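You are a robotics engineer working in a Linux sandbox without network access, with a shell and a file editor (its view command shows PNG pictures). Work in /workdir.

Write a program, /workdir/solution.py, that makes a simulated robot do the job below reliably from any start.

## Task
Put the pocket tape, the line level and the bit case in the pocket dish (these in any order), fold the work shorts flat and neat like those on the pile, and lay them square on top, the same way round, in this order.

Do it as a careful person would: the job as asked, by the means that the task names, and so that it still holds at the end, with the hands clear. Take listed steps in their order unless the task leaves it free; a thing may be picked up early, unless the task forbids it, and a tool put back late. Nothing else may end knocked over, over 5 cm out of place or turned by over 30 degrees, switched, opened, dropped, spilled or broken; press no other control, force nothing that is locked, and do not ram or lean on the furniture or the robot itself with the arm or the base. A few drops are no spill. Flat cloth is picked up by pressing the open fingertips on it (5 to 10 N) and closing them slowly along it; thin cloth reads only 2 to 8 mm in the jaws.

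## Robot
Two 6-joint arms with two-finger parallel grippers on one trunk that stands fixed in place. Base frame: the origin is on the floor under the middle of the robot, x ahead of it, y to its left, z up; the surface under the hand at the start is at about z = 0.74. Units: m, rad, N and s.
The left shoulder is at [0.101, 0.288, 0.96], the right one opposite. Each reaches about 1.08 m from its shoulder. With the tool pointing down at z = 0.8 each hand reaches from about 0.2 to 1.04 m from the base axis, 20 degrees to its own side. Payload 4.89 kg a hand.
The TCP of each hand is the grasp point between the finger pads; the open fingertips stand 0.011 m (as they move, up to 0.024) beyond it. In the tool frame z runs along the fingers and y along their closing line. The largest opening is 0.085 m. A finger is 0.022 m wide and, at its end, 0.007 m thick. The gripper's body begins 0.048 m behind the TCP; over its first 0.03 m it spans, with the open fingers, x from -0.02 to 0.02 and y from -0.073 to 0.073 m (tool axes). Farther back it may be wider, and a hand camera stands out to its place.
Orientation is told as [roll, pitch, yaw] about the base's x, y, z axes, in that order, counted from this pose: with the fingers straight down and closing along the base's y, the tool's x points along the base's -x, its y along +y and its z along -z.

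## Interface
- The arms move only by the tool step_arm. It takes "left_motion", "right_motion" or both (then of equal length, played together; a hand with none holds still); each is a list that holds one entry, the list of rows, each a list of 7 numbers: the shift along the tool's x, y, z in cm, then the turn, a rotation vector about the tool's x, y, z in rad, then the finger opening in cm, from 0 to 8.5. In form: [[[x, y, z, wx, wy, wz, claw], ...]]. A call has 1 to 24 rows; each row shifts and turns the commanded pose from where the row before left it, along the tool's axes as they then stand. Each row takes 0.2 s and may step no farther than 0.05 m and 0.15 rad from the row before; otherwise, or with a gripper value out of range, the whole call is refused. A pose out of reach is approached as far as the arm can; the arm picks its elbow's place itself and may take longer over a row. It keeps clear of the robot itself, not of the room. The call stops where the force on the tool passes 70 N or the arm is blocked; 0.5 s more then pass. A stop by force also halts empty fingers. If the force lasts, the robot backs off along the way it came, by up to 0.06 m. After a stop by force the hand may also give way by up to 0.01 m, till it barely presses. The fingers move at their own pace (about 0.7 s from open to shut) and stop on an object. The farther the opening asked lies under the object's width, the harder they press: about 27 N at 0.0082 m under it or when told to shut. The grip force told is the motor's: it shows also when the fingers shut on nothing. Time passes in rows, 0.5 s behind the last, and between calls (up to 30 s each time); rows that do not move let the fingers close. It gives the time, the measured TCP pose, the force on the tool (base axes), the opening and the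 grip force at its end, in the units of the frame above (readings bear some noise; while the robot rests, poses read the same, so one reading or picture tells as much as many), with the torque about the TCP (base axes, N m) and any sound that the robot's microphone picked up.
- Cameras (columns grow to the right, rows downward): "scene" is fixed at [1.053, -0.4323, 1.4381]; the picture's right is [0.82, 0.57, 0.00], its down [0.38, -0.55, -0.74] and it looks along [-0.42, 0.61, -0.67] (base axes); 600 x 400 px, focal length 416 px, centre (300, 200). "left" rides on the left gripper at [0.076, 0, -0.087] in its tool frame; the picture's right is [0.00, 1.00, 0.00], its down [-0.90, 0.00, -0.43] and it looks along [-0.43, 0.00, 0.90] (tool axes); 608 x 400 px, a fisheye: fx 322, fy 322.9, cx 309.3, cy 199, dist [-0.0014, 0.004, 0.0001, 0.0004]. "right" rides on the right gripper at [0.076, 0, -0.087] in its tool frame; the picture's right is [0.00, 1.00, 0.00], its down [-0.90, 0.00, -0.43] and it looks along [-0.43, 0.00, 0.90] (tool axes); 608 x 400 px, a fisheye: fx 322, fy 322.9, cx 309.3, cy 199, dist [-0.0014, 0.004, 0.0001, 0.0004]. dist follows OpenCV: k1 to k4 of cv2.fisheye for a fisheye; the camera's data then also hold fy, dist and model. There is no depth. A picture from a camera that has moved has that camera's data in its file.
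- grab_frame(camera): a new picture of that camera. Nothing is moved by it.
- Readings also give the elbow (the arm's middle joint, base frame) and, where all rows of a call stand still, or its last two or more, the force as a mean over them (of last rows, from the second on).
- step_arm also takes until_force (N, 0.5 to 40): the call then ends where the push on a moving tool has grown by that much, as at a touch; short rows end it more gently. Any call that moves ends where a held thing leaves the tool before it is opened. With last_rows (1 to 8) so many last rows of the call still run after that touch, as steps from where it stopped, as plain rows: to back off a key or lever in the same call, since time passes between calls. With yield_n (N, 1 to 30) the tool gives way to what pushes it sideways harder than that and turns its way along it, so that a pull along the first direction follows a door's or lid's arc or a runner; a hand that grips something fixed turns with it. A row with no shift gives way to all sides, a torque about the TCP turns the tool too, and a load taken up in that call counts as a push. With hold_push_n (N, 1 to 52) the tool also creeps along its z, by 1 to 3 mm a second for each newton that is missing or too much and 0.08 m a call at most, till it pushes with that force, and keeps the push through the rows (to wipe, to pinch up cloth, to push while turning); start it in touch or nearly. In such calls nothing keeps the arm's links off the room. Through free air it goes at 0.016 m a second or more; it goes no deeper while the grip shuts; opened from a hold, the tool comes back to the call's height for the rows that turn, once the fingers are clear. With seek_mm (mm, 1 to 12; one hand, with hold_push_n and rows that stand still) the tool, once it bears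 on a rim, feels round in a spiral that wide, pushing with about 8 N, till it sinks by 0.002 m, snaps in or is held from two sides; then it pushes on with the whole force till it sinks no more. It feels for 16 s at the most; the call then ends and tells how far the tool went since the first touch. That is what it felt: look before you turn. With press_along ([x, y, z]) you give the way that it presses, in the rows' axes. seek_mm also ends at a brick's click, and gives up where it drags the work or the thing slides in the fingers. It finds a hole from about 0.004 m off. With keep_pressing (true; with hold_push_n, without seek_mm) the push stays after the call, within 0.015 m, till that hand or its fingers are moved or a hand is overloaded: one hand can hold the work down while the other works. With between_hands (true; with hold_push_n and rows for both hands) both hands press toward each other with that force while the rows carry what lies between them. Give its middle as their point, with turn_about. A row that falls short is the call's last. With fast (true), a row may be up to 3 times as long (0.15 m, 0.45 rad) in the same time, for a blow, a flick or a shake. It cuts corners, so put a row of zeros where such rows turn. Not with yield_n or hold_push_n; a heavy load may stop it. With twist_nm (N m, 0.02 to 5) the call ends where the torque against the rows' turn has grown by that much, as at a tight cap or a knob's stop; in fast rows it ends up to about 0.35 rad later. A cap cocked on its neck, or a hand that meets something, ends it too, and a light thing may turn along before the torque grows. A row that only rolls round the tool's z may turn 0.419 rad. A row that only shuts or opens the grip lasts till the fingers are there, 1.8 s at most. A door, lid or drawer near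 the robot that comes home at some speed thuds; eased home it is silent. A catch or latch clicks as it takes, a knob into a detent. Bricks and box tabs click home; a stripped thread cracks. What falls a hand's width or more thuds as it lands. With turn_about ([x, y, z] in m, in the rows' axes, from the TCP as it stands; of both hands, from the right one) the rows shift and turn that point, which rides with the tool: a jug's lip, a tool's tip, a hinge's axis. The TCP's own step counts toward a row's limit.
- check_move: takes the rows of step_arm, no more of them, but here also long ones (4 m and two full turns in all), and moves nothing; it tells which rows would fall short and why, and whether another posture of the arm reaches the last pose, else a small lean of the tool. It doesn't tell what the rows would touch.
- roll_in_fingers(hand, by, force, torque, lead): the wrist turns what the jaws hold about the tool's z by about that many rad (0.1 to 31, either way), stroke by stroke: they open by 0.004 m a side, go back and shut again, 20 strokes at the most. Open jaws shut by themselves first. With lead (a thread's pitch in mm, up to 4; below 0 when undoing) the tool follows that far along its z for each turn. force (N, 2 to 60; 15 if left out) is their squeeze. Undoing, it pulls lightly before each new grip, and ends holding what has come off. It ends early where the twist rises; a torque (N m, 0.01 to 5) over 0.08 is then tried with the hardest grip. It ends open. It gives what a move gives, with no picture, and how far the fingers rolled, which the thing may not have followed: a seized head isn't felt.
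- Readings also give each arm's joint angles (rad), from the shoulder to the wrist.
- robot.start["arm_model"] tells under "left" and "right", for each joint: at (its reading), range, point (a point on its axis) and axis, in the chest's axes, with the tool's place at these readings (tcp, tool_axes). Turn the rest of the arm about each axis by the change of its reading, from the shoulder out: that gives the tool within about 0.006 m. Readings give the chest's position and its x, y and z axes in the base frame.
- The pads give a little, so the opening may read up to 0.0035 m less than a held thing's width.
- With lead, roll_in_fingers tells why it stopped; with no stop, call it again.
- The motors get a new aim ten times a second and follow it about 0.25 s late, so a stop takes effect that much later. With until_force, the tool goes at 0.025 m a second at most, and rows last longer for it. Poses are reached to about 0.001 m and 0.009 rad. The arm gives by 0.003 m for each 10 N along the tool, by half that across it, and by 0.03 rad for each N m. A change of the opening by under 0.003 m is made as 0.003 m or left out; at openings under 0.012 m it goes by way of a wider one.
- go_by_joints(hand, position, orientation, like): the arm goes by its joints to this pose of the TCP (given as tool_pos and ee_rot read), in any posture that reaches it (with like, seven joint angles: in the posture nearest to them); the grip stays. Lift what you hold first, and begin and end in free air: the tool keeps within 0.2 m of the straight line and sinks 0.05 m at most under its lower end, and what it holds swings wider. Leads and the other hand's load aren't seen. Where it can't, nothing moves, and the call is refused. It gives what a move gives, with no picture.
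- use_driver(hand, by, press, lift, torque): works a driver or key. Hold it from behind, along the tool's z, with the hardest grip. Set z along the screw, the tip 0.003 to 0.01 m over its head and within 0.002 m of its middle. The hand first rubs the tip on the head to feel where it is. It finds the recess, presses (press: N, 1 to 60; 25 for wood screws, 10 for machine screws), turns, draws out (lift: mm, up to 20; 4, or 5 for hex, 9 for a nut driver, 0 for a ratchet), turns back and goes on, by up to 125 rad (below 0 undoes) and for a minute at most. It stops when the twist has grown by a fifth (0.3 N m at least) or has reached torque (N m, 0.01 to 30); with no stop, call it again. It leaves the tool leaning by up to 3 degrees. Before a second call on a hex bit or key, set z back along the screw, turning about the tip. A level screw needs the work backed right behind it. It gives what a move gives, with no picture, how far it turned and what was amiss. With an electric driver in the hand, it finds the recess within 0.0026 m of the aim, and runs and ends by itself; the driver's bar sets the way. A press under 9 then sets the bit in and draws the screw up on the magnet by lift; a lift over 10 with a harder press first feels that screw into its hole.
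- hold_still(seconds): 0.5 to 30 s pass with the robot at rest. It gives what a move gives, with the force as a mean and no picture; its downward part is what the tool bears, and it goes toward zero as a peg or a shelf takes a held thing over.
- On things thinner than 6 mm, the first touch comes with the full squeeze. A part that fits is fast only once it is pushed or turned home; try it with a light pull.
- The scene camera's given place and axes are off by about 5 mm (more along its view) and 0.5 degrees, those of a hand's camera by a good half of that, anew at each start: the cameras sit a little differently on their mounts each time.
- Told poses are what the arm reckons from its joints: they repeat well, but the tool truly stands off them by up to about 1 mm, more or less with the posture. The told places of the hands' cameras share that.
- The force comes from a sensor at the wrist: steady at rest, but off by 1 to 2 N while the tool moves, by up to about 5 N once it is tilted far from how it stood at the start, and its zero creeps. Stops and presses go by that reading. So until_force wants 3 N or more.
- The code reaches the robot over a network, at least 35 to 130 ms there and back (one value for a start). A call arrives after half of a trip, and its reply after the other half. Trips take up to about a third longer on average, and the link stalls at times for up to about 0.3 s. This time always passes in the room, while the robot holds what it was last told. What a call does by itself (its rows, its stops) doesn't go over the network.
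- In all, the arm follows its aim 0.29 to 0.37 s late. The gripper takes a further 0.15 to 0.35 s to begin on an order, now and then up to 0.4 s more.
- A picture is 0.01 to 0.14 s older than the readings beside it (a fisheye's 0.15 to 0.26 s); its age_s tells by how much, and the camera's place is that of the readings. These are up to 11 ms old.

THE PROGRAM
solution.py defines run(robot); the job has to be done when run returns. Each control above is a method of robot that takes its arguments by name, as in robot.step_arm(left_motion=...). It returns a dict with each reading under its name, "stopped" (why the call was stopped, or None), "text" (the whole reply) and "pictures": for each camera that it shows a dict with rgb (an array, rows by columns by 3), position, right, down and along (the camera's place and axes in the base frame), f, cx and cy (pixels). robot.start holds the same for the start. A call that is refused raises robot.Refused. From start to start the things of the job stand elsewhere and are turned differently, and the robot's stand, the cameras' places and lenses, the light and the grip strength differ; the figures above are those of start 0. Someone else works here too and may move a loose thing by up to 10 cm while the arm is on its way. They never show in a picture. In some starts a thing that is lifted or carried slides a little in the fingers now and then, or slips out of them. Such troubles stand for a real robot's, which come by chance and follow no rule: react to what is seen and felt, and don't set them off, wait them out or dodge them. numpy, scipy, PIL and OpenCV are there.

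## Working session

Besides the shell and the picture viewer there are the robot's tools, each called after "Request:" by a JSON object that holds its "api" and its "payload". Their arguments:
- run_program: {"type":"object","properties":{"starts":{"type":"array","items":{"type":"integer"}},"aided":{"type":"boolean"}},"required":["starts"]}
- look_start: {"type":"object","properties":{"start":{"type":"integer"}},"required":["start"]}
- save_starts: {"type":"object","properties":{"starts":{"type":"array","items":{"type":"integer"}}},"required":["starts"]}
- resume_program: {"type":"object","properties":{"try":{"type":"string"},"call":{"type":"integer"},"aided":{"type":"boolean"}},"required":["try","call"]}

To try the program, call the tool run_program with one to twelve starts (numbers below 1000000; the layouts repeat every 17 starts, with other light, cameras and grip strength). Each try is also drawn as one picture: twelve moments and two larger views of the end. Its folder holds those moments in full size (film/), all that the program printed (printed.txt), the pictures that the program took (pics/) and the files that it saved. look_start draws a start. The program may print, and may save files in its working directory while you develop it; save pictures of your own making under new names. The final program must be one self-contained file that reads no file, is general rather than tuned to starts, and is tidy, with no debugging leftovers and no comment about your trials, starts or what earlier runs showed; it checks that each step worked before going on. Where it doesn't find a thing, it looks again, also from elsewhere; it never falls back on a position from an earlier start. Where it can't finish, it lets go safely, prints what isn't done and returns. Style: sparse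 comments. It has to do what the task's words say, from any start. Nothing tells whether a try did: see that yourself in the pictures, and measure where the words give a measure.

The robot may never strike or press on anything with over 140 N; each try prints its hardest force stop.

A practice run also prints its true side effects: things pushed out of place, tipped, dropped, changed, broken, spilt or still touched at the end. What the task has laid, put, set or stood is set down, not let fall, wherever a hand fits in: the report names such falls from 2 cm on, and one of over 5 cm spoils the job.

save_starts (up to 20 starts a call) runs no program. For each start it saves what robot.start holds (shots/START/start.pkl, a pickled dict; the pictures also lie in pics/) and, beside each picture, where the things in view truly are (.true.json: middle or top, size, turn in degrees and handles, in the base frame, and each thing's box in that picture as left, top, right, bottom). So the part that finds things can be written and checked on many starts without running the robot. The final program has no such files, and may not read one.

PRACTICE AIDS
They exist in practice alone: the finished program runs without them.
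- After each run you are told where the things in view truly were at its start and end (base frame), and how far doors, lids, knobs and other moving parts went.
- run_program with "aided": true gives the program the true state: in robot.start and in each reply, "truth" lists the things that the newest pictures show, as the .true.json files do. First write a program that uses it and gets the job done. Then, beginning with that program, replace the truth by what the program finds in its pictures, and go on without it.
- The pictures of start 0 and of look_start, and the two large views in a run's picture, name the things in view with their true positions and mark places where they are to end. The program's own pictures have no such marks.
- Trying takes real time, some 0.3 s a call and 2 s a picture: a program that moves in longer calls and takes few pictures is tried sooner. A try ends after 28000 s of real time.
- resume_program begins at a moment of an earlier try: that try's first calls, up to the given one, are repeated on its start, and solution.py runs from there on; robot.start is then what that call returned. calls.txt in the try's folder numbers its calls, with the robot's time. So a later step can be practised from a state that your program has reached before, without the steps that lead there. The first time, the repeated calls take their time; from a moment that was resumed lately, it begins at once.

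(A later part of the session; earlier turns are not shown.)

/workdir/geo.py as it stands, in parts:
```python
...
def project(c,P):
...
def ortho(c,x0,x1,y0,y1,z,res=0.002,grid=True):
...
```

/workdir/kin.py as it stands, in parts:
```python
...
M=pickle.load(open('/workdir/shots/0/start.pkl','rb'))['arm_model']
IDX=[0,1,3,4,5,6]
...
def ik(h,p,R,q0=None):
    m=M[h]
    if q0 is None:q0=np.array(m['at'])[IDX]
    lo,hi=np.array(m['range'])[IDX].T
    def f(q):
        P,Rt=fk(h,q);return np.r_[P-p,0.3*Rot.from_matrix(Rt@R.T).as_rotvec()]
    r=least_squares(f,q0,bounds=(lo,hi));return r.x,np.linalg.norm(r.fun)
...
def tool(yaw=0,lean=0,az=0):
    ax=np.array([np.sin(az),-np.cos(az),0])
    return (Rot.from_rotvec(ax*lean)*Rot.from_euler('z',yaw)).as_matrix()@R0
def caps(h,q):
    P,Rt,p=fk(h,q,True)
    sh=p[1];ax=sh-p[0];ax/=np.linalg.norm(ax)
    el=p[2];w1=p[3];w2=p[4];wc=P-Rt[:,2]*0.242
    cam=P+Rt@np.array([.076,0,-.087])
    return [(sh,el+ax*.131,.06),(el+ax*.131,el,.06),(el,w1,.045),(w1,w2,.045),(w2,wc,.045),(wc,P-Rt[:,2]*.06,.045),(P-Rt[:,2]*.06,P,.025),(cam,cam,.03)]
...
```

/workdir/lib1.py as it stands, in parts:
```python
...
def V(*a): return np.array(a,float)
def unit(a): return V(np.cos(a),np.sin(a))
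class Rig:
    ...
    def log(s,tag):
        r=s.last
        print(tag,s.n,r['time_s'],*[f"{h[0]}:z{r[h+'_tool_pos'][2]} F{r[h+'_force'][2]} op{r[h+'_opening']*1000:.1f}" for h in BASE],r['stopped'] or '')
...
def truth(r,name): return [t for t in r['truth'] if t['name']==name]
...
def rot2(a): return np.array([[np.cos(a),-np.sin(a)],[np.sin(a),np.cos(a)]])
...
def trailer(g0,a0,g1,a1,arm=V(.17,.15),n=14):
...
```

View /workdir/v/b.png

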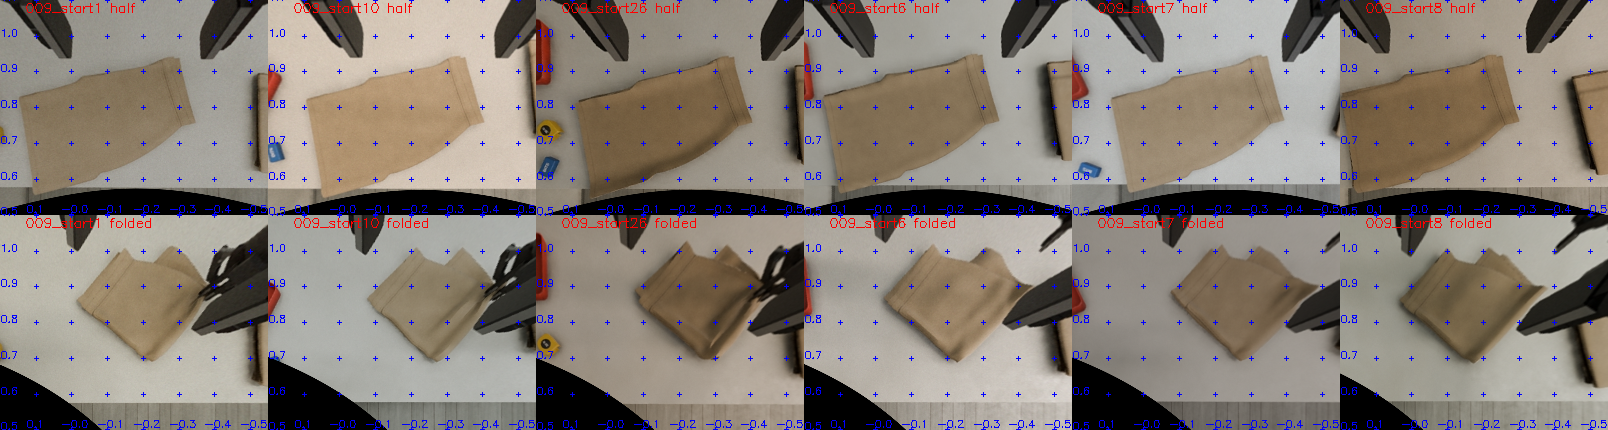

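View /workdir/v/a.png

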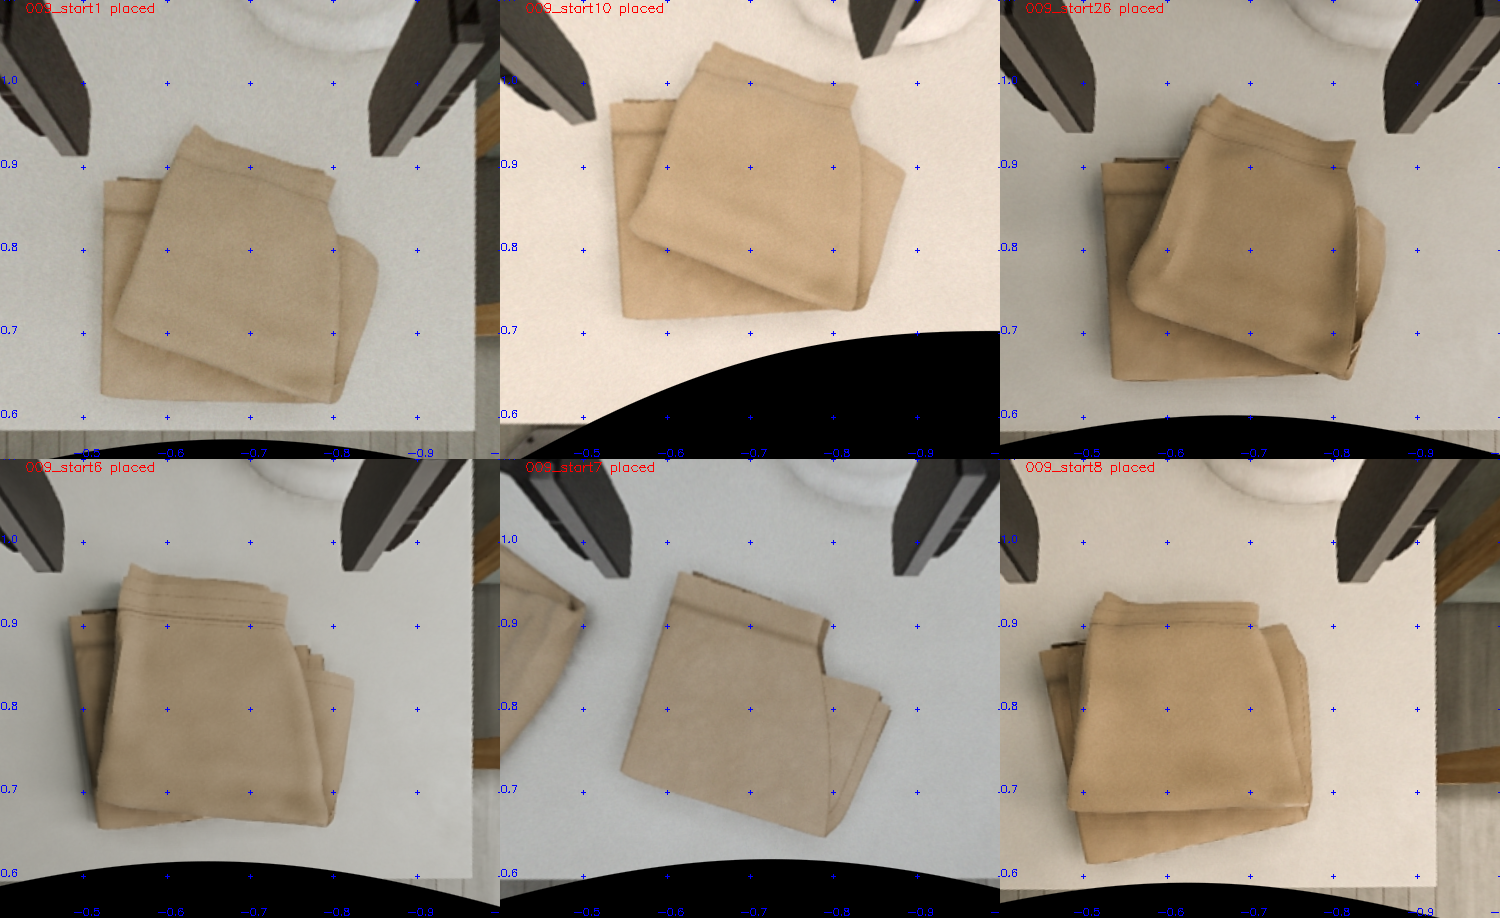

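```bash
cd /workdir
cat > fit.py <<'E'
exec(open('lib1.py').read())
import re,glob
from scipy.optimize import least_squares
def pts(f):
    t=truth(pickle.load(open(f,'rb')),'work shorts')[0];return np.array(t['own_corners']+[t['neck']])[:,:2]
D={}
for sid,yc,ins in((1,-.14,.037),(10,-.19,.037),(26,-.19,.037),(6,-.14,.022),(8,-.09,.045)):
    d=f'runs/009_start{sid}/'
    t=max(truth(pickle.load(open(d+'pile.pkl','rb')),'folded shorts'),key=lambda t:t['centre'][2]);P,psi=V(*t['centre'][:2]),np.radians(t['yaw']+90)
    g0=V(.87,yc-.22)+unit(.8)*(ins-.037);g1=P+rot2(psi)@V(-.139+ins,.1585-.245);way=[g0]+[g for g,a in trailer(g0,.8,g1,psi)]
    X=[pts(d+n+'.pkl') for n in('folded','d1','d2','d3','placed')]
    G=[way[0],way[5],way[10],way[14],way[14]]
    A=X[0]-X[0].mean(0);th=[]
    for x,g in zip(X,G):
        B=x-x.mean(0);a=np.arctan2((A[:,0]*B[:,1]-A[:,1]*B[:,0]).sum(),(A*B).sum())+.8;th.append(a)
        print(sid,round(a,3),((x-g)@rot2(a)).round(3).tolist())
    D[sid]=(way,th)
def sim(way,arm,a):
    out=[a];d,off=np.hypot(*arm),np.arctan2(arm[1],arm[0]);w=way[0]+rot2(a)@arm
    for p,q in zip(way,way[1:]):
        for t in np.linspace(0,1,11)[1:]:
            g=p+(q-p)*t;w=g+(w-g)/np.linalg.norm(w-g)*d
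        out.append(np.arctan2(*(w-g)[::-1])-off)
    return np.array(out)
for sid,(way,th) in D.items():
    r=least_squares(lambda x:sim(way,x,.8)[[5,10,14]]-th[1:4],[.15,.15]);print(sid,r.x.round(3),np.hypot(*r.x).round(3),np.degrees(np.arctan2(r.x[1],r.x[0])).round(1),np.degrees(r.fun).round(1))
E
python3 fit.py
```

```text
1 0.8 [[0.16, -0.06], [0.102, -0.043], [0.249, 0.048], [0.256, 0.058], [0.246, 0.242]]
1 0.891 [[0.157, -0.064], [0.1, -0.041], [0.243, 0.044], [0.251, 0.054], [0.24, 0.237]]
1 0.298 [[0.163, -0.053], [0.107, -0.029], [0.245, 0.05], [0.253, 0.061], [0.244, 0.244]]
1 -0.351 [[0.169, -0.054], [0.142, -0.033], [0.249, 0.035], [0.258, 0.049], [0.256, 0.23]]
1 -0.352 [[0.167, -0.053], [0.14, -0.034], [0.249, 0.036], [0.257, 0.049], [0.254, 0.23]]
10 0.8 [[0.147, -0.07], [0.122, -0.07], [0.24, 0.035], [0.228, 0.04], [0.243, 0.228]]
10 1.119 [[0.12, -0.092], [0.093, -0.09], [0.22, 0.018], [0.207, 0.023], [0.217, 0.211]]
10 0.446 [[0.135, -0.084], [0.106, -0.081], [0.228, 0.024], [0.217, 0.03], [0.23, 0.216]]
10 -0.314 [[0.168, -0.069], [0.15, -0.047], [0.25, 0.026], [0.24, 0.035], [0.255, 0.22]]
10 -0.317 [[0.167, -0.069], [0.149, -0.047], [0.251, 0.027], [0.24, 0.035], [0.254, 0.221]]
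26 0.8 [[0.163, -0.058], [0.031, -0.0], [0.239, 0.041], [0.247, 0.038], [0.258, 0.215]]
26 0.877 [[0.154, -0.064], [0.026, -0.001], [0.231, 0.035], [0.237, 0.033], [0.246, 0.209]]
26 0.294 [[0.16, -0.057], [0.067, 0.017], [0.237, 0.039], [0.243, 0.039], [0.25, 0.215]]
26 -0.204 [[0.166, -0.073], [0.132, -0.048], [0.257, -0.006], [0.254, -0.001], [0.292, 0.174]]
26 -0.204 [[0.165, -0.074], [0.133, -0.049], [0.257, -0.007], [0.253, -0.001], [0.292, 0.173]]
6 0.8 [[0.15, -0.073], [0.098, -0.06], [0.26, 0.043], [0.265, 0.056], [0.258, 0.238]]
6 0.958 [[0.125, -0.077], [0.068, -0.046], [0.222, 0.033], [0.234, 0.054], [0.219, 0.226]]
6 0.447 [[0.138, -0.064], [0.082, -0.031], [0.221, 0.038], [0.233, 0.059], [0.226, 0.232]]
6 -0.081 [[0.146, -0.072], [0.138, -0.058], [0.239, 0.02], [0.251, 0.04], [0.259, 0.212]]
6 -0.084 [[0.146, -0.072], [0.137, -0.056], [0.239, 0.021], [0.25, 0.041], [0.258, 0.213]]
8 0.8 [[0.162, -0.041], [0.12, -0.067], [0.243, 0.053], [0.24, 0.059], [0.24, 0.247]]
8 0.929 [[0.188, -0.034], [0.148, -0.059], [0.22, 0.015], [0.221, 0.025], [0.243, 0.206]]
8 0.511 [[0.198, -0.024], [0.166, -0.044], [0.221, 0.016], [0.222, 0.027], [0.25, 0.207]]
8 0.023 [[0.209, -0.025], [0.181, -0.037], [0.229, 0.01], [0.224, 0.023], [0.259, 0.2]]
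8 0.026 [[0.208, -0.025], [0.18, -0.038], [0.229, 0.009], [0.223, 0.023], [0.258, 0.201]]
1 [0.101 0.144] 0.175 55.0 [-2.   3.7 -2. ]
10 [0.087 0.182] 0.201 64.5 [-3.9  6.3 -3. ]
26 [0.099 0.225] 0.246 66.4 [-4.3  5.9 -2.6]
6 [0.121 0.165] 0.205 53.8 [-2.9  4.5 -2.2]
8 [0.111 0.109] 0.156 44.5 [-1.1  2.2 -1.3]
```

```bash
cd /workdir && cat > cstat.py <<'E'
import pickle,json,numpy as np,cv2,glob
from geo import *
from collections import defaultdict
S=defaultdict(list);tiles=[]
def views():
    for s in range(37):
        st=pickle.load(open(f'shots/{s}/start.pkl','rb'))
        for c in('left','right'): yield s,st['pictures'][c],json.load(open(f'shots/{s}/pics/000_{c}.true.json'))['things']
    for f in glob.glob('runs/004*/*.pkl'):
        r=pickle.load(open(f,'rb'));yield f,list(r['pictures'].values())[0],r['truth']
for s,c,T in views():
    im=c['rgb'].astype(float)+1
    g=ortho(c,.59,1.2,-.9,.42,.74,.005,False)[:,:,::-1].reshape(-1,3).astype(float)+1
    g=g[g.min(1)>40]
    if len(g)<500: continue
    w=np.median(g[g[:,2]>=np.percentile(g[:,2],90)],0);S['white'].append([np.log(w[0]/w[1]),np.log(w[1]/w[2]),w[1]])
    for t in T:
        n=t['name']
        if n=='dish': continue
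        p=np.array(t['centre'],float)
        if 'size' in t:
            a=np.radians(t['yaw']);p+=np.array([np.cos(a),np.sin(a),0])*t['size'][0]*.36;p[2]=t['foot_top_z'][1] if n!='pocket dish' else .744
        else: p[1]+=.1
        u,v=project(c,p).round().astype(int)
        if 5<u<600 and 5<v<250:
            q=np.median(im[v-1:v+2,u-1:u+2].reshape(-1,3),0)/w
            S[n].append([np.log(q[0]/q[1]),np.log(q[1]/q[2]),q.max()])
for n,v in S.items():
    v=np.array(v);print(n,len(v),np.percentile(v,[0,10,50,90,100],axis=0).T.round(2).tolist())
ims=[ortho(list(pickle.load(open(f,'rb'))['pictures'].values())[0],.55,1.1,.05,.55,.75,.00125) for f in sorted(glob.glob('runs/004*/items.pkl'))]
cv2.imwrite('v/a.png',np.vstack([np.hstack(ims[i:i+4]) for i in(0,4)]))
E
python3 cstat.py
```

```text
white 98 [[-0.07, -0.0, 0.02, 0.06, 0.11], [-0.03, 0.02, 0.04, 0.07, 0.11], [157.0, 169.0, 187.0, 206.3, 234.0]]
line level 60 [[0.11, 0.36, 0.56, 0.65, 0.73], [0.07, 0.26, 0.58, 0.99, 1.7], [0.8, 0.86, 0.97, 1.07, 1.13]]
bit case 79 [[-0.83, -0.7, -0.56, -0.25, -0.07], [-0.5, -0.48, -0.41, -0.29, -0.1], [0.6, 0.65, 0.77, 0.89, 1.03]]
pocket tape 58 [[0.08, 0.13, 0.16, 0.21, 0.22], [0.17, 0.34, 0.59, 1.08, 1.77], [0.17, 0.84, 0.96, 1.05, 1.1]]
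work shorts 25 [[0.09, 0.11, 0.13, 0.14, 0.16], [0.11, 0.14, 0.21, 0.26, 0.3], [0.62, 0.7, 0.79, 0.88, 0.91]]
pocket dish 16 [[0.77, 0.91, 1.0, 1.21, 1.29], [0.11, 0.14, 0.28, 0.47, 0.54], [0.44, 0.51, 0.7, 0.88, 0.9]]
folded shorts 16 [[0.09, 0.09, 0.1, 0.11, 0.12], [0.12, 0.12, 0.14, 0.17, 0.18], [0.85, 0.85, 0.88, 0.93, 0.94]]
```

View /workdir/v/a.png

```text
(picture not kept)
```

```bash
cd /workdir && python3 - <<'E'
import pickle,cv2,numpy as np
ims=[]
for s in(1,10,6):
    for n in('folded','d2','d3'):
        c=list(pickle.load(open(f'runs/009_start{s}/{n}.pkl','rb'))['pictures'].values())[0]
        ims.append(cv2.resize(c['rgb'][:,:,::-1],None,fx=.85,fy=.85,interpolation=cv2.INTER_AREA))
cv2.imwrite('v/a.png',np.vstack([np.hstack(ims[i:i+3]) for i in(0,3,6)]))
r=pickle.load(open('runs/009_start1/d2.pkl','rb'));print(r.keys(),r['pictures']['left'].keys())
E
```

```text
dict_keys(['stopped', 'text', 'taken', 'truth', 'pictures']) dict_keys(['position', 'right', 'down', 'along', 'f', 'cx', 'cy', 'fy', 'dist', 'model', 'age_s', 'rgb'])
```

View /workdir/v/a.png

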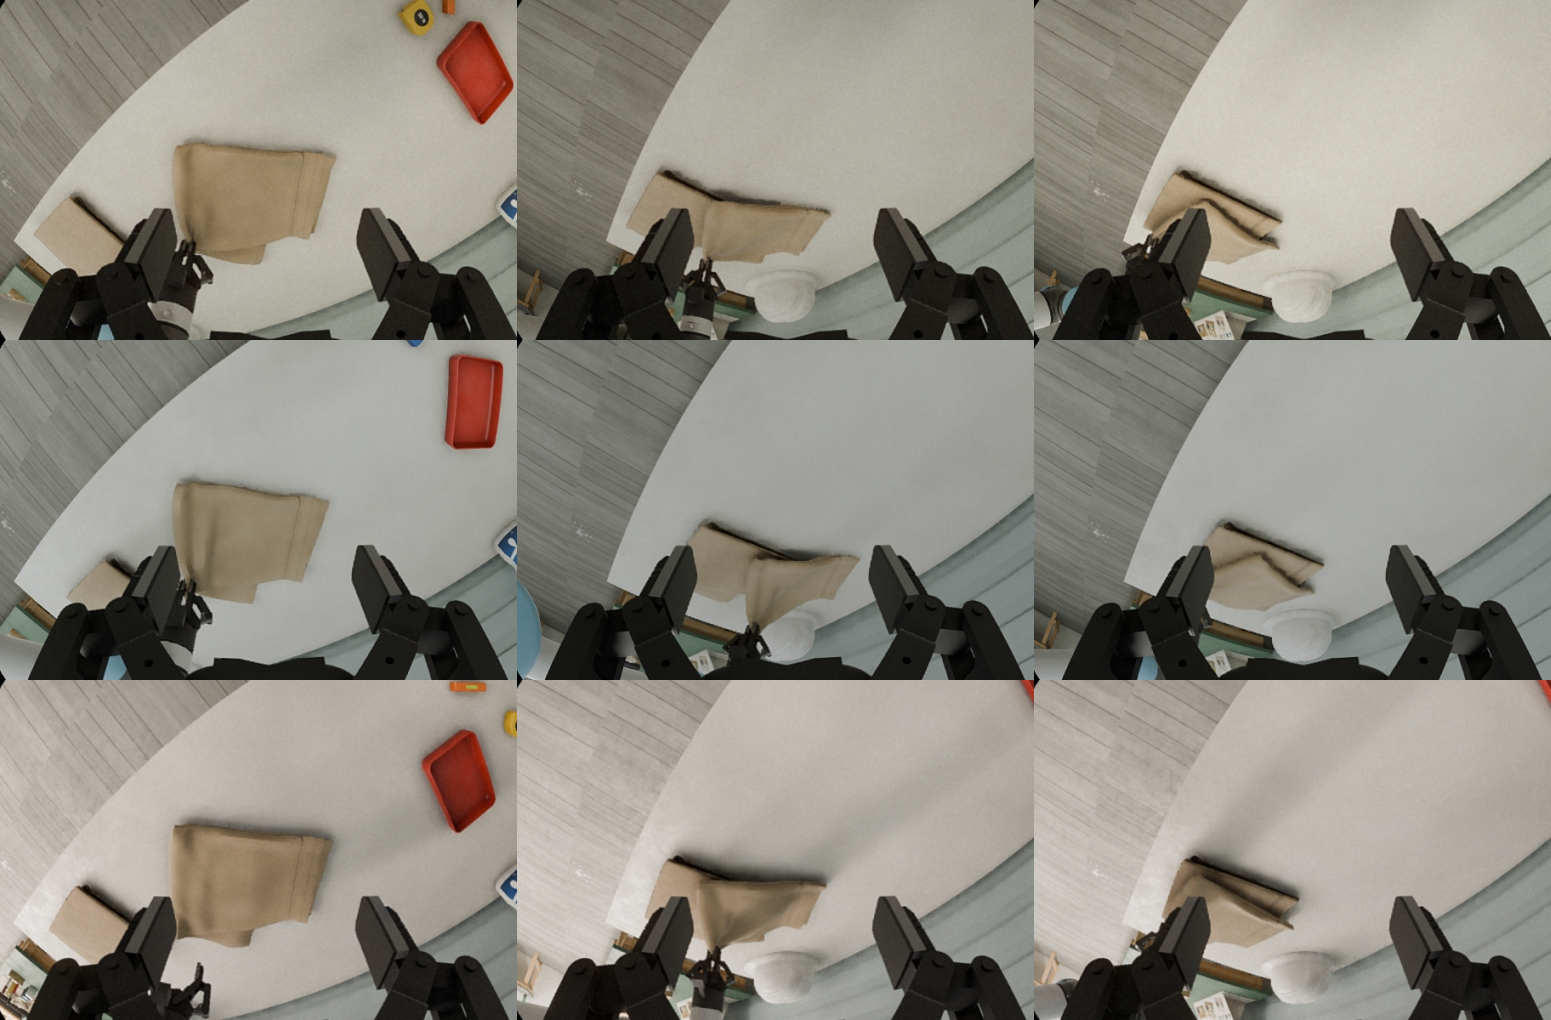

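```bash
cd /workdir && python3 - <<'E'
from kin import *
import json
np.set_printoptions(precision=3,suppress=True)
A=[pickle.load(open(f'shots/{s}/start.pkl','rb')) for s in range(37)]
print([k for k in A[0]]);print(np.ptp([a['arm_model']['left']['point'][0] for a in A],axis=0),A[0]['arm_model']['left']['point'][:2],np.ptp([a['chest position'] for a in A],axis=0))
print('start left y',[round(a['left_tool_pos'][1],2) for a in A[:17]])
for p in([.86,.43,.765],[.64,.40,.765]):
    q,e=ik('left',np.array(p),tool());print(q,e,[(a.round(2).tolist(),r) for a,b,r in caps('left',q)])
rows=[]
for s in range(17):
    T={}
    for f in ('scene','left','right'):
        for t in json.load(open(f'shots/{s}/pics/000_{f}.true.json'))['things']: T[t['name']]=t
    yc=T['work shorts']['neck'][1]
    print(s,yc,*[(T[n]['centre'][:2],T[n]['yaw']) if n in T else None for n in('pocket tape','line level','bit case','pocket dish')])
import cv2
ims=[cv2.imread(f'shots/{s}/pics/000_left.png') for s in(2,5,6,8)]
cv2.imwrite('v/a.png',np.vstack([np.hstack(ims[i:i+2]) for i in(0,2)]))
E
```

```text
['stopped', 'text', 'time_s', 'left_tool_pos', 'left_ee_rot', 'left_force', 'left_wrist_torque', 'left_opening', 'left_gripper_force', 'left_joint angles', 'left_elbow', 'right_tool_pos', 'right_ee_rot', 'right_force', 'right_wrist_torque', 'right_opening', 'right_gripper_force', 'right_joint angles', 'right_elbow', 'chest position', 'chest axes', 'pictures', 'arm_model']
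[0. 0. 0.] [[0.06, 0.42, 0.0], [0.1008, 0.2882, 0.0]] [0.    0.001 0.001]
start left y [0.43, 0.48, 0.36, 0.32, 0.33, 0.32, 0.46, 0.26, 0.45, 0.28, 0.34, 0.57, 0.36, 0.3, 0.34, 0.38, 0.47]
[-0.181  0.963  1.13   2.093  1.571 -0.181] 1.648343906742865e-12 [([0.08, 0.28, 0.96], 0.06), ([0.43, 0.35, 1.2], 0.06), ([0.4, 0.48, 1.2], 0.045), ([0.74, 0.54, 1.01], 0.045), ([0.76, 0.41, 1.01], 0.045), ([0.86, 0.43, 1.01], 0.045), ([0.86, 0.43, 0.83], 0.025), ([0.78, 0.43, 0.85], 0.03)]
[-0.199  0.564  1.927  2.491  1.571 -0.199] 3.2487603452441487e-12 [([0.09, 0.28, 0.96], 0.06), ([0.31, 0.33, 1.32], 0.06), ([0.28, 0.46, 1.32], 0.045), ([0.52, 0.5, 1.01], 0.045), ([0.54, 0.38, 1.01], 0.045), ([0.64, 0.4, 1.01], 0.045), ([0.64, 0.4, 0.83], 0.025), ([0.56, 0.4, 0.85], 0.03)]
0 -0.14 ([0.872, 0.373], 145.0) ([0.706, 0.353], 51.0) ([0.671, 0.241], 122.0) None
1 -0.14 ([0.722, 0.221], 10.0) ([0.711, 0.303], -30.0) ([0.737, 0.435], 79.0) ([0.869, 0.304], -72.0)
2 -0.19 ([0.727, 0.221], -175.0) ([0.748, 0.31], -113.0) ([0.657, 0.338], -178.0) None
3 -0.14 ([0.657, 0.228], 57.0) ([0.899, 0.398], -8.0) ([0.681, 0.333], -89.0) None
4 -0.19 ([0.755, 0.159], -57.0) ([0.739, 0.356], -77.0) ([0.649, 0.212], -86.0) ([0.953, 0.234], -118.0)
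5 -0.19 ([0.646, 0.201], -77.0) ([0.649, 0.306], -2.0) ([0.763, 0.323], 147.0) None
6 -0.14 ([0.858, 0.43], -127.0) ([0.747, 0.335], 70.0) ([0.624, 0.287], 172.0) None
7 -0.19 ([0.685, 0.25], 74.0) ([0.724, 0.326], -10.0) ([0.62, 0.162], 69.0) ([0.893, 0.253], -65.0)
8 -0.09 ([0.652, 0.387], 39.0) ([0.772, 0.4], -32.0) ([0.725, 0.302], -115.0) None
9 -0.19 ([0.74, 0.167], 41.0) ([0.738, 0.287], 111.0) ([0.639, 0.171], -25.0) None
10 -0.19 ([0.637, 0.377], 68.0) ([0.624, 0.256], 88.0) ([0.68, 0.188], 18.0) None
11 -0.14 ([0.746, 0.377], -140.0) ([0.775, 0.233], 49.0) ([0.65, 0.294], -127.0) None
12 -0.19 ([0.734, 0.175], -62.0) ([0.689, 0.315], -173.0) ([0.638, 0.182], -81.0) ([0.922, 0.257], -61.0)
13 -0.19 ([0.655, 0.27], 96.0) ([0.759, 0.2], 79.0) ([0.645, 0.193], -97.0) None
14 -0.19 ([0.763, 0.296], -51.0) ([0.685, 0.175], 93.0) ([0.626, 0.264], -116.0) ([0.934, 0.203], -108.0)
15 -0.19 ([0.696, 0.203], -114.0) ([0.71, 0.309], 131.0) ([0.618, 0.192], -32.0) None
16 -0.09 ([0.769, 0.348], -106.0) ([0.727, 0.458], 155.0) ([0.641, 0.368], -15.0) None
```

View /workdir/v/a.png

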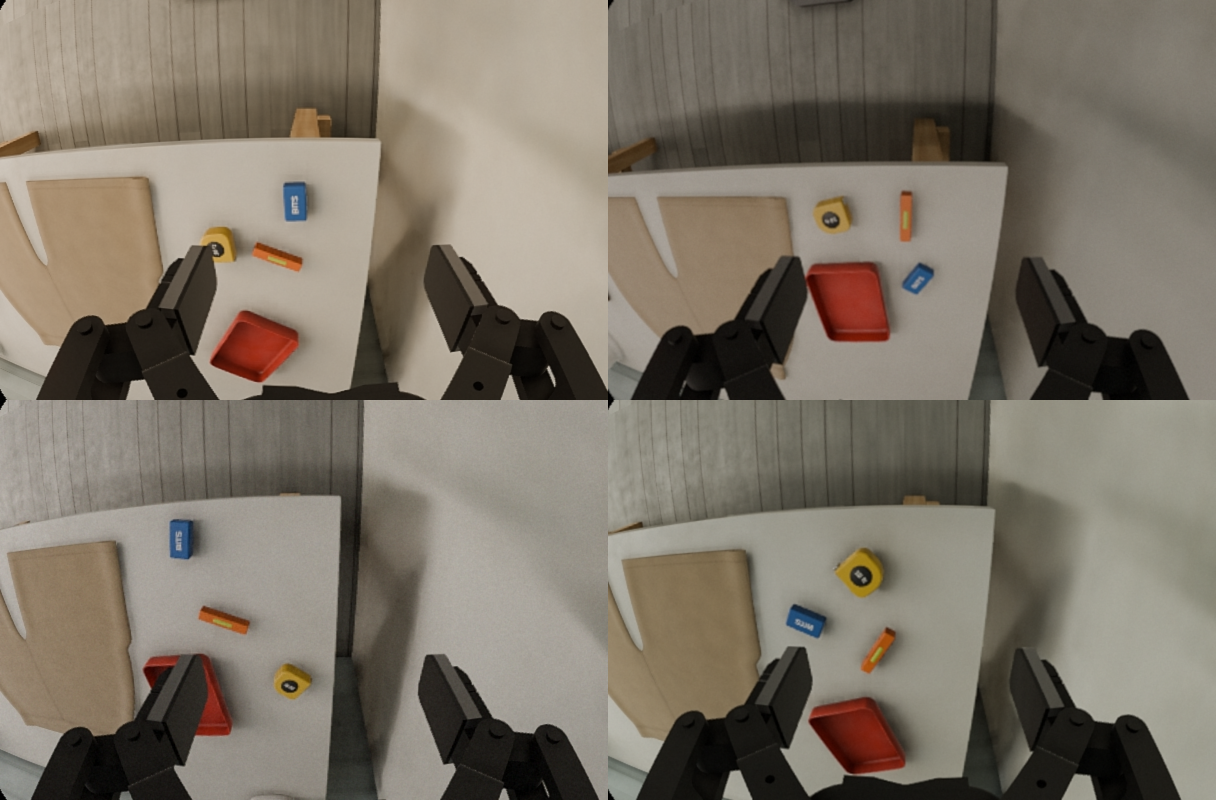

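```bash
cd /workdir && python3 - <<'E'
import pickle,numpy as np
def back(c,u,v,z):
    x,y=(u-c['cx'])/c['f'],(v-c['cy'])/c['fy'];t=np.hypot(x,y)
    d=np.sin(t)/t*(x*np.array(c['right'])+y*np.array(c['down']))+np.cos(t)*np.array(c['along']);p=np.array(c['position'])
    return (p+d*(z-p[2])/d[2]).round(3)
for s,u,v in((2,376,60),(5,995-608,60),(6,358,60),(8,988-608,60)):
    print(s,back(pickle.load(open(f'shots/{s}/start.pkl','rb'))['pictures']['left'],u,v,0))
E
python3 - <<'E'
import pickle,numpy as np,sys
sys.path.insert(0,'/workdir')
from geo import *
import cv2
ims=[]
for f in('runs/004_start0/shorts.pkl','runs/004_start2/shorts.pkl'):
    c=list(pickle.load(open('/workdir/'+f,'rb'))['pictures'].values())[0]
    yc=-.14 if '0/' in f else -.19
    ims.append(ortho(c,.58,1.14,yc-.36,yc+.36,.746,.001))
for f in('runs/009_start7/pile.pkl','runs/009_start1/pile.pkl'):
    r=pickle.load(open('/workdir/'+f,'rb'));c=list(r['pictures'].values())[0]
    ims.append(ortho(c,.52,1.08,-1.06,-.34,.772,.001))
ims=[i[:560,:720] for i in ims]
cv2.imwrite('/workdir/v/a.png',np.vstack([np.hstack(ims[i:i+2]) for i in(0,2)]))
E
```

```text
2 [0.477 0.591 0.   ]
5 [0.438 0.594 0.   ]
6 [0.537 0.631 0.   ]
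8 [0.527 0.694 0.   ]
```

View /workdir/v/a.png

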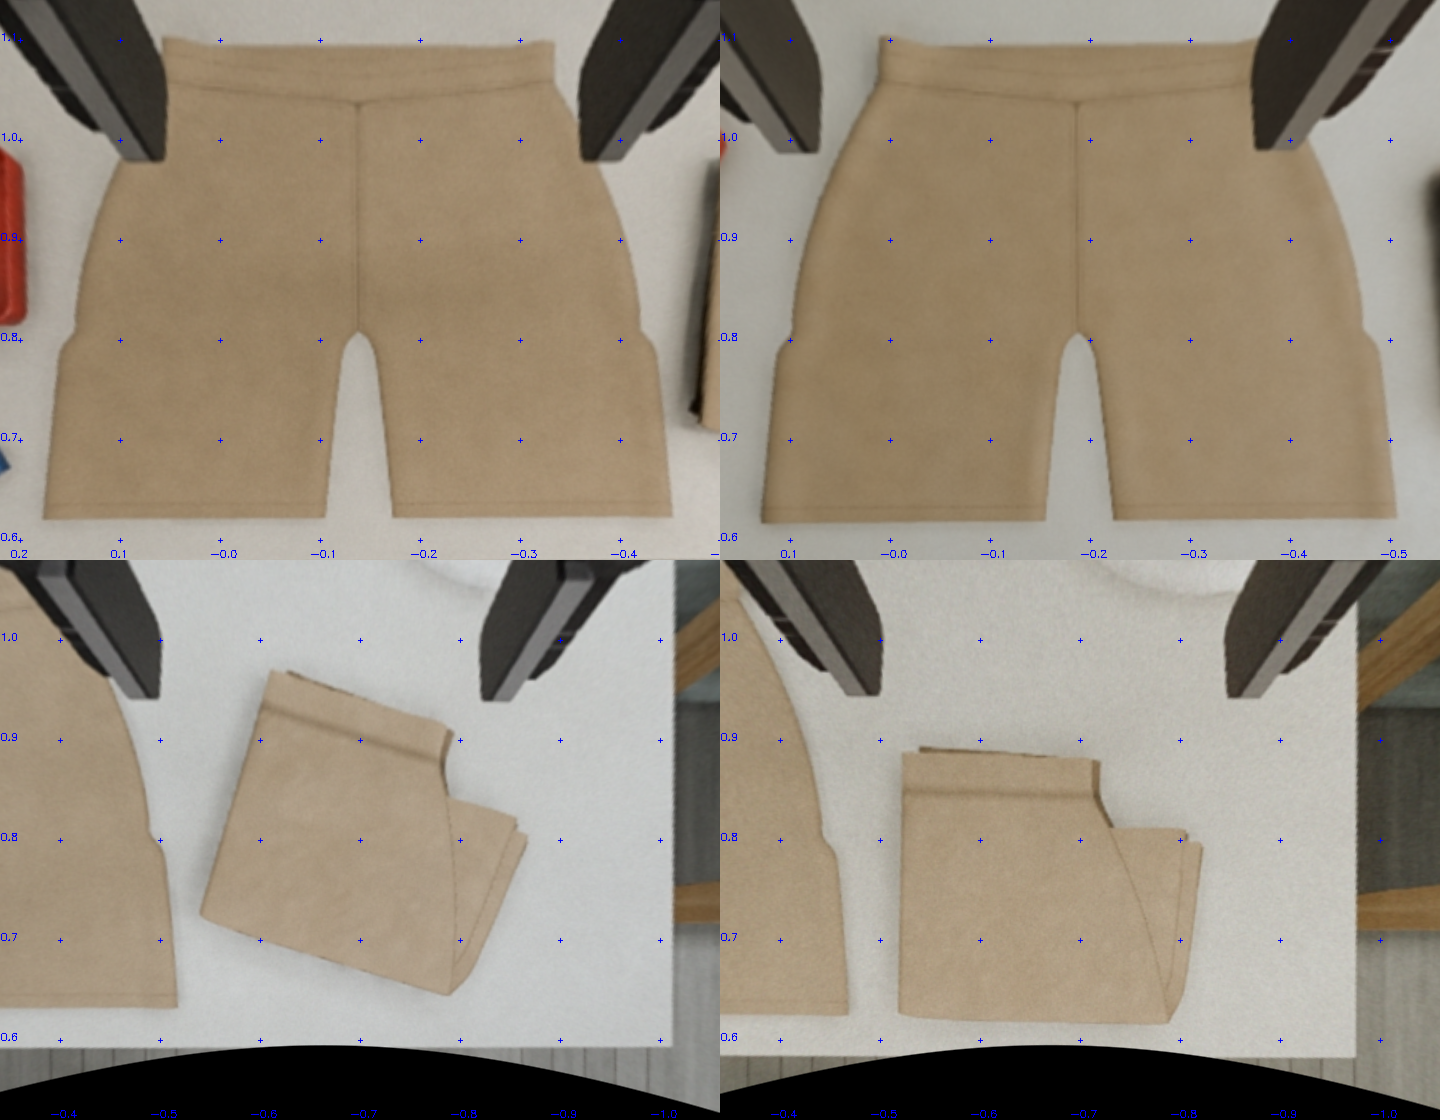

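```bash
cd /workdir && python3 - <<'E'
import cv2,numpy as np,pickle
from kin import *
ims=[cv2.imread(f'shots/{s}/pics/000_{c}.png')[:,:600] for s in(11,28) for c in('scene','left')]
cv2.imwrite('v/a.png',np.vstack([np.hstack(ims[i:i+2]) for i in(0,2)]))
for s in range(37):
    st=pickle.load(open(f'shots/{s}/start.pkl','rb'));q=np.array(st['left_joint angles'])[IDX]
    print(s,round(max(a[1] for a,b,r in caps('left',q)),2),end=' | ')
E
```

```text
0 0.52 | 1 0.57 | 2 0.47 | 3 0.44 | 4 0.45 | 5 0.44 | 6 0.55 | 7 0.41 | 8 0.54 | 9 0.41 | 10 0.45 | 11 0.57 | 12 0.47 | 13 0.43 | 14 0.45 | 15 0.49 | 16 0.55 | 17 0.52 | 18 0.52 | 19 0.47 | 20 0.45 | 21 0.46 | 22 0.49 | 23 0.56 | 24 0.46 | 25 0.54 | 26 0.43 | 27 0.48 | 28 0.55 | 29 0.42 | 30 0.47 | 31 0.45 | 32 0.5 | 33 0.54 | 34 0.55 | 35 0.48 | 36 0.46 | 
```

View /workdir/v/a.png

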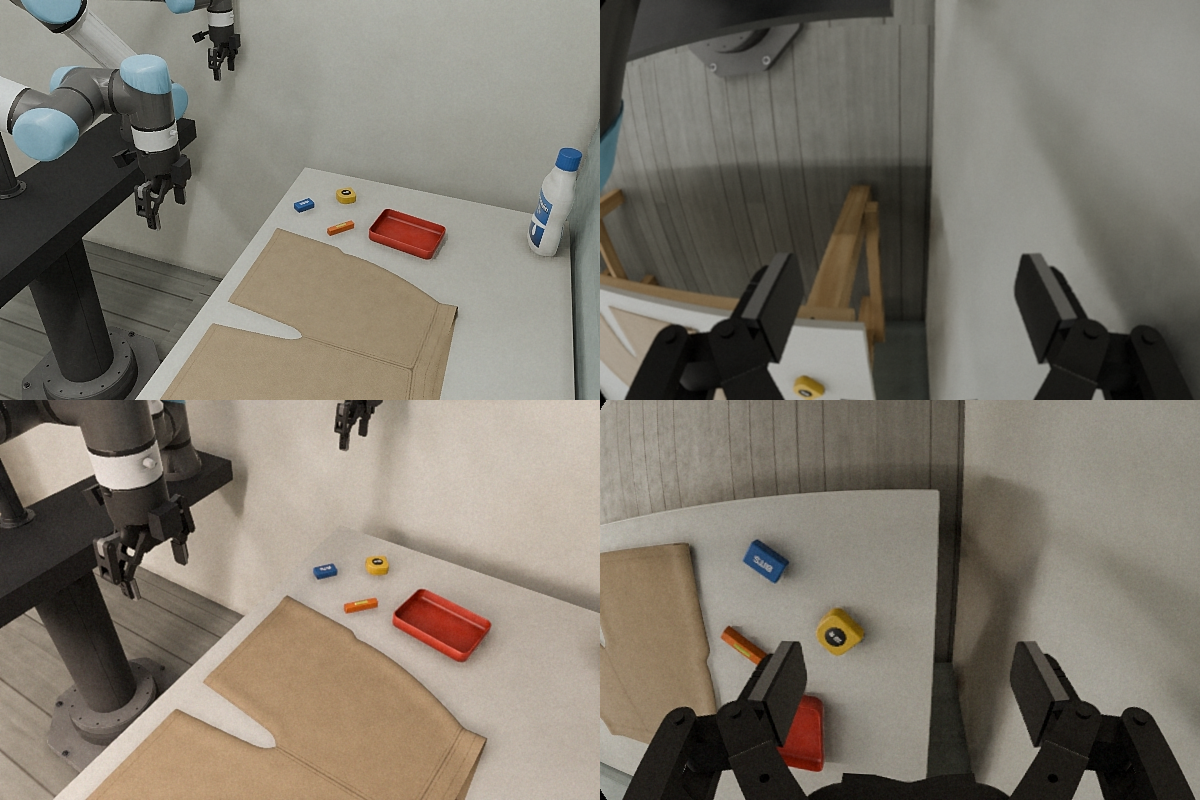

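```bash
cd /workdir && python3 - <<'E'
import numpy as np,pickle
from kin import *
np.set_printoptions(precision=2,suppress=True,linewidth=200)
for s in range(37):
    st=pickle.load(open(f'shots/{s}/start.pkl','rb'))
    l,r=np.array(st['left_joint angles']),np.array(st['right_joint angles'])
    if s<3 or abs(l[5]-1.57)>.05 or abs(r[5]-1.57)>.05 or abs(l[0])>.6 or abs(r[0])>.6 or l[3]<1 or r[3]<1 or abs(st['left_ee_rot'][1])>.01 or abs(st['right_ee_rot'][1])>.01: print(s,l,r,st['left_tool_pos'],st['left_ee_rot'],st['right_ee_rot'])
print(M['left']['range'],M['right']['range'])
st=pickle.load(open(f'shots/11/start.pkl','rb'));print(st['left_joint angles'],st['left_tool_pos'],st['left_ee_rot'],[a.round(2).tolist() for a,b,r in caps('left',np.array(st['left_joint angles'])[IDX])])
E
```

```text
0 [-0.3  -0.04  0.    1.84  1.8   1.57 -0.3 ] [0.29 0.36 0.   1.5  1.86 1.57 0.29] [0.5427, 0.4292, 1.0553] [0.0, 0.0, 0.0] [0.0, 0.0, 0.001]
1 [-0.34  0.23  0.    1.73  1.96  1.57 -0.34] [0.36 0.22 0.   1.53 1.75 1.57 0.36] [0.6325, 0.4799, 0.9821] [0.0, 0.0, 0.0] [0.0, -0.002, 0.0]
2 [-0.16 -0.03  0.    1.84  1.81  1.57 -0.16] [0.28 0.14 0.   1.64 1.78 1.57 0.28] [0.5435, 0.3615, 1.0487] [0.0, 0.0, 0.0] [0.002, 0.0, 0.0]
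11 [-1.12 -0.65  0.    2.42  1.77  1.57 -1.12] [0.25 0.14 0.   1.78 1.93 1.57 0.25] [0.2791, 0.5678, 0.9782] [0.0, 0.0, 0.0] [0.0, 0.0, 0.0]
[[-2.96706, 2.96706], [-1.65806, 1.95477], [0.0, 0.0], [0.03491, 2.86234], [-1.15192, 4.76475], [-2.96706, 2.96706], [-3.05433, 3.05433]] [[-2.96706, 2.96706], [-1.65806, 1.95477], [0.0, 0.0], [0.03491, 2.86234], [-1.15192, 4.76475], [-2.96706, 2.96706], [-3.05433, 3.05433]]
[-1.124, -0.646, 0.0, 2.419, 1.773, 1.571, -1.124] [0.2791, 0.5678, 0.9782] [0.0, 0.0, 0.0] [[0.18, 0.36, 0.96], [0.07, 0.13, 1.3], [-0.04, 0.19, 1.3], [0.12, 0.53, 1.22], [0.24, 0.48, 1.22], [0.28, 0.57, 1.22], [0.28, 0.57, 1.04], [0.2, 0.57, 1.07]]
```

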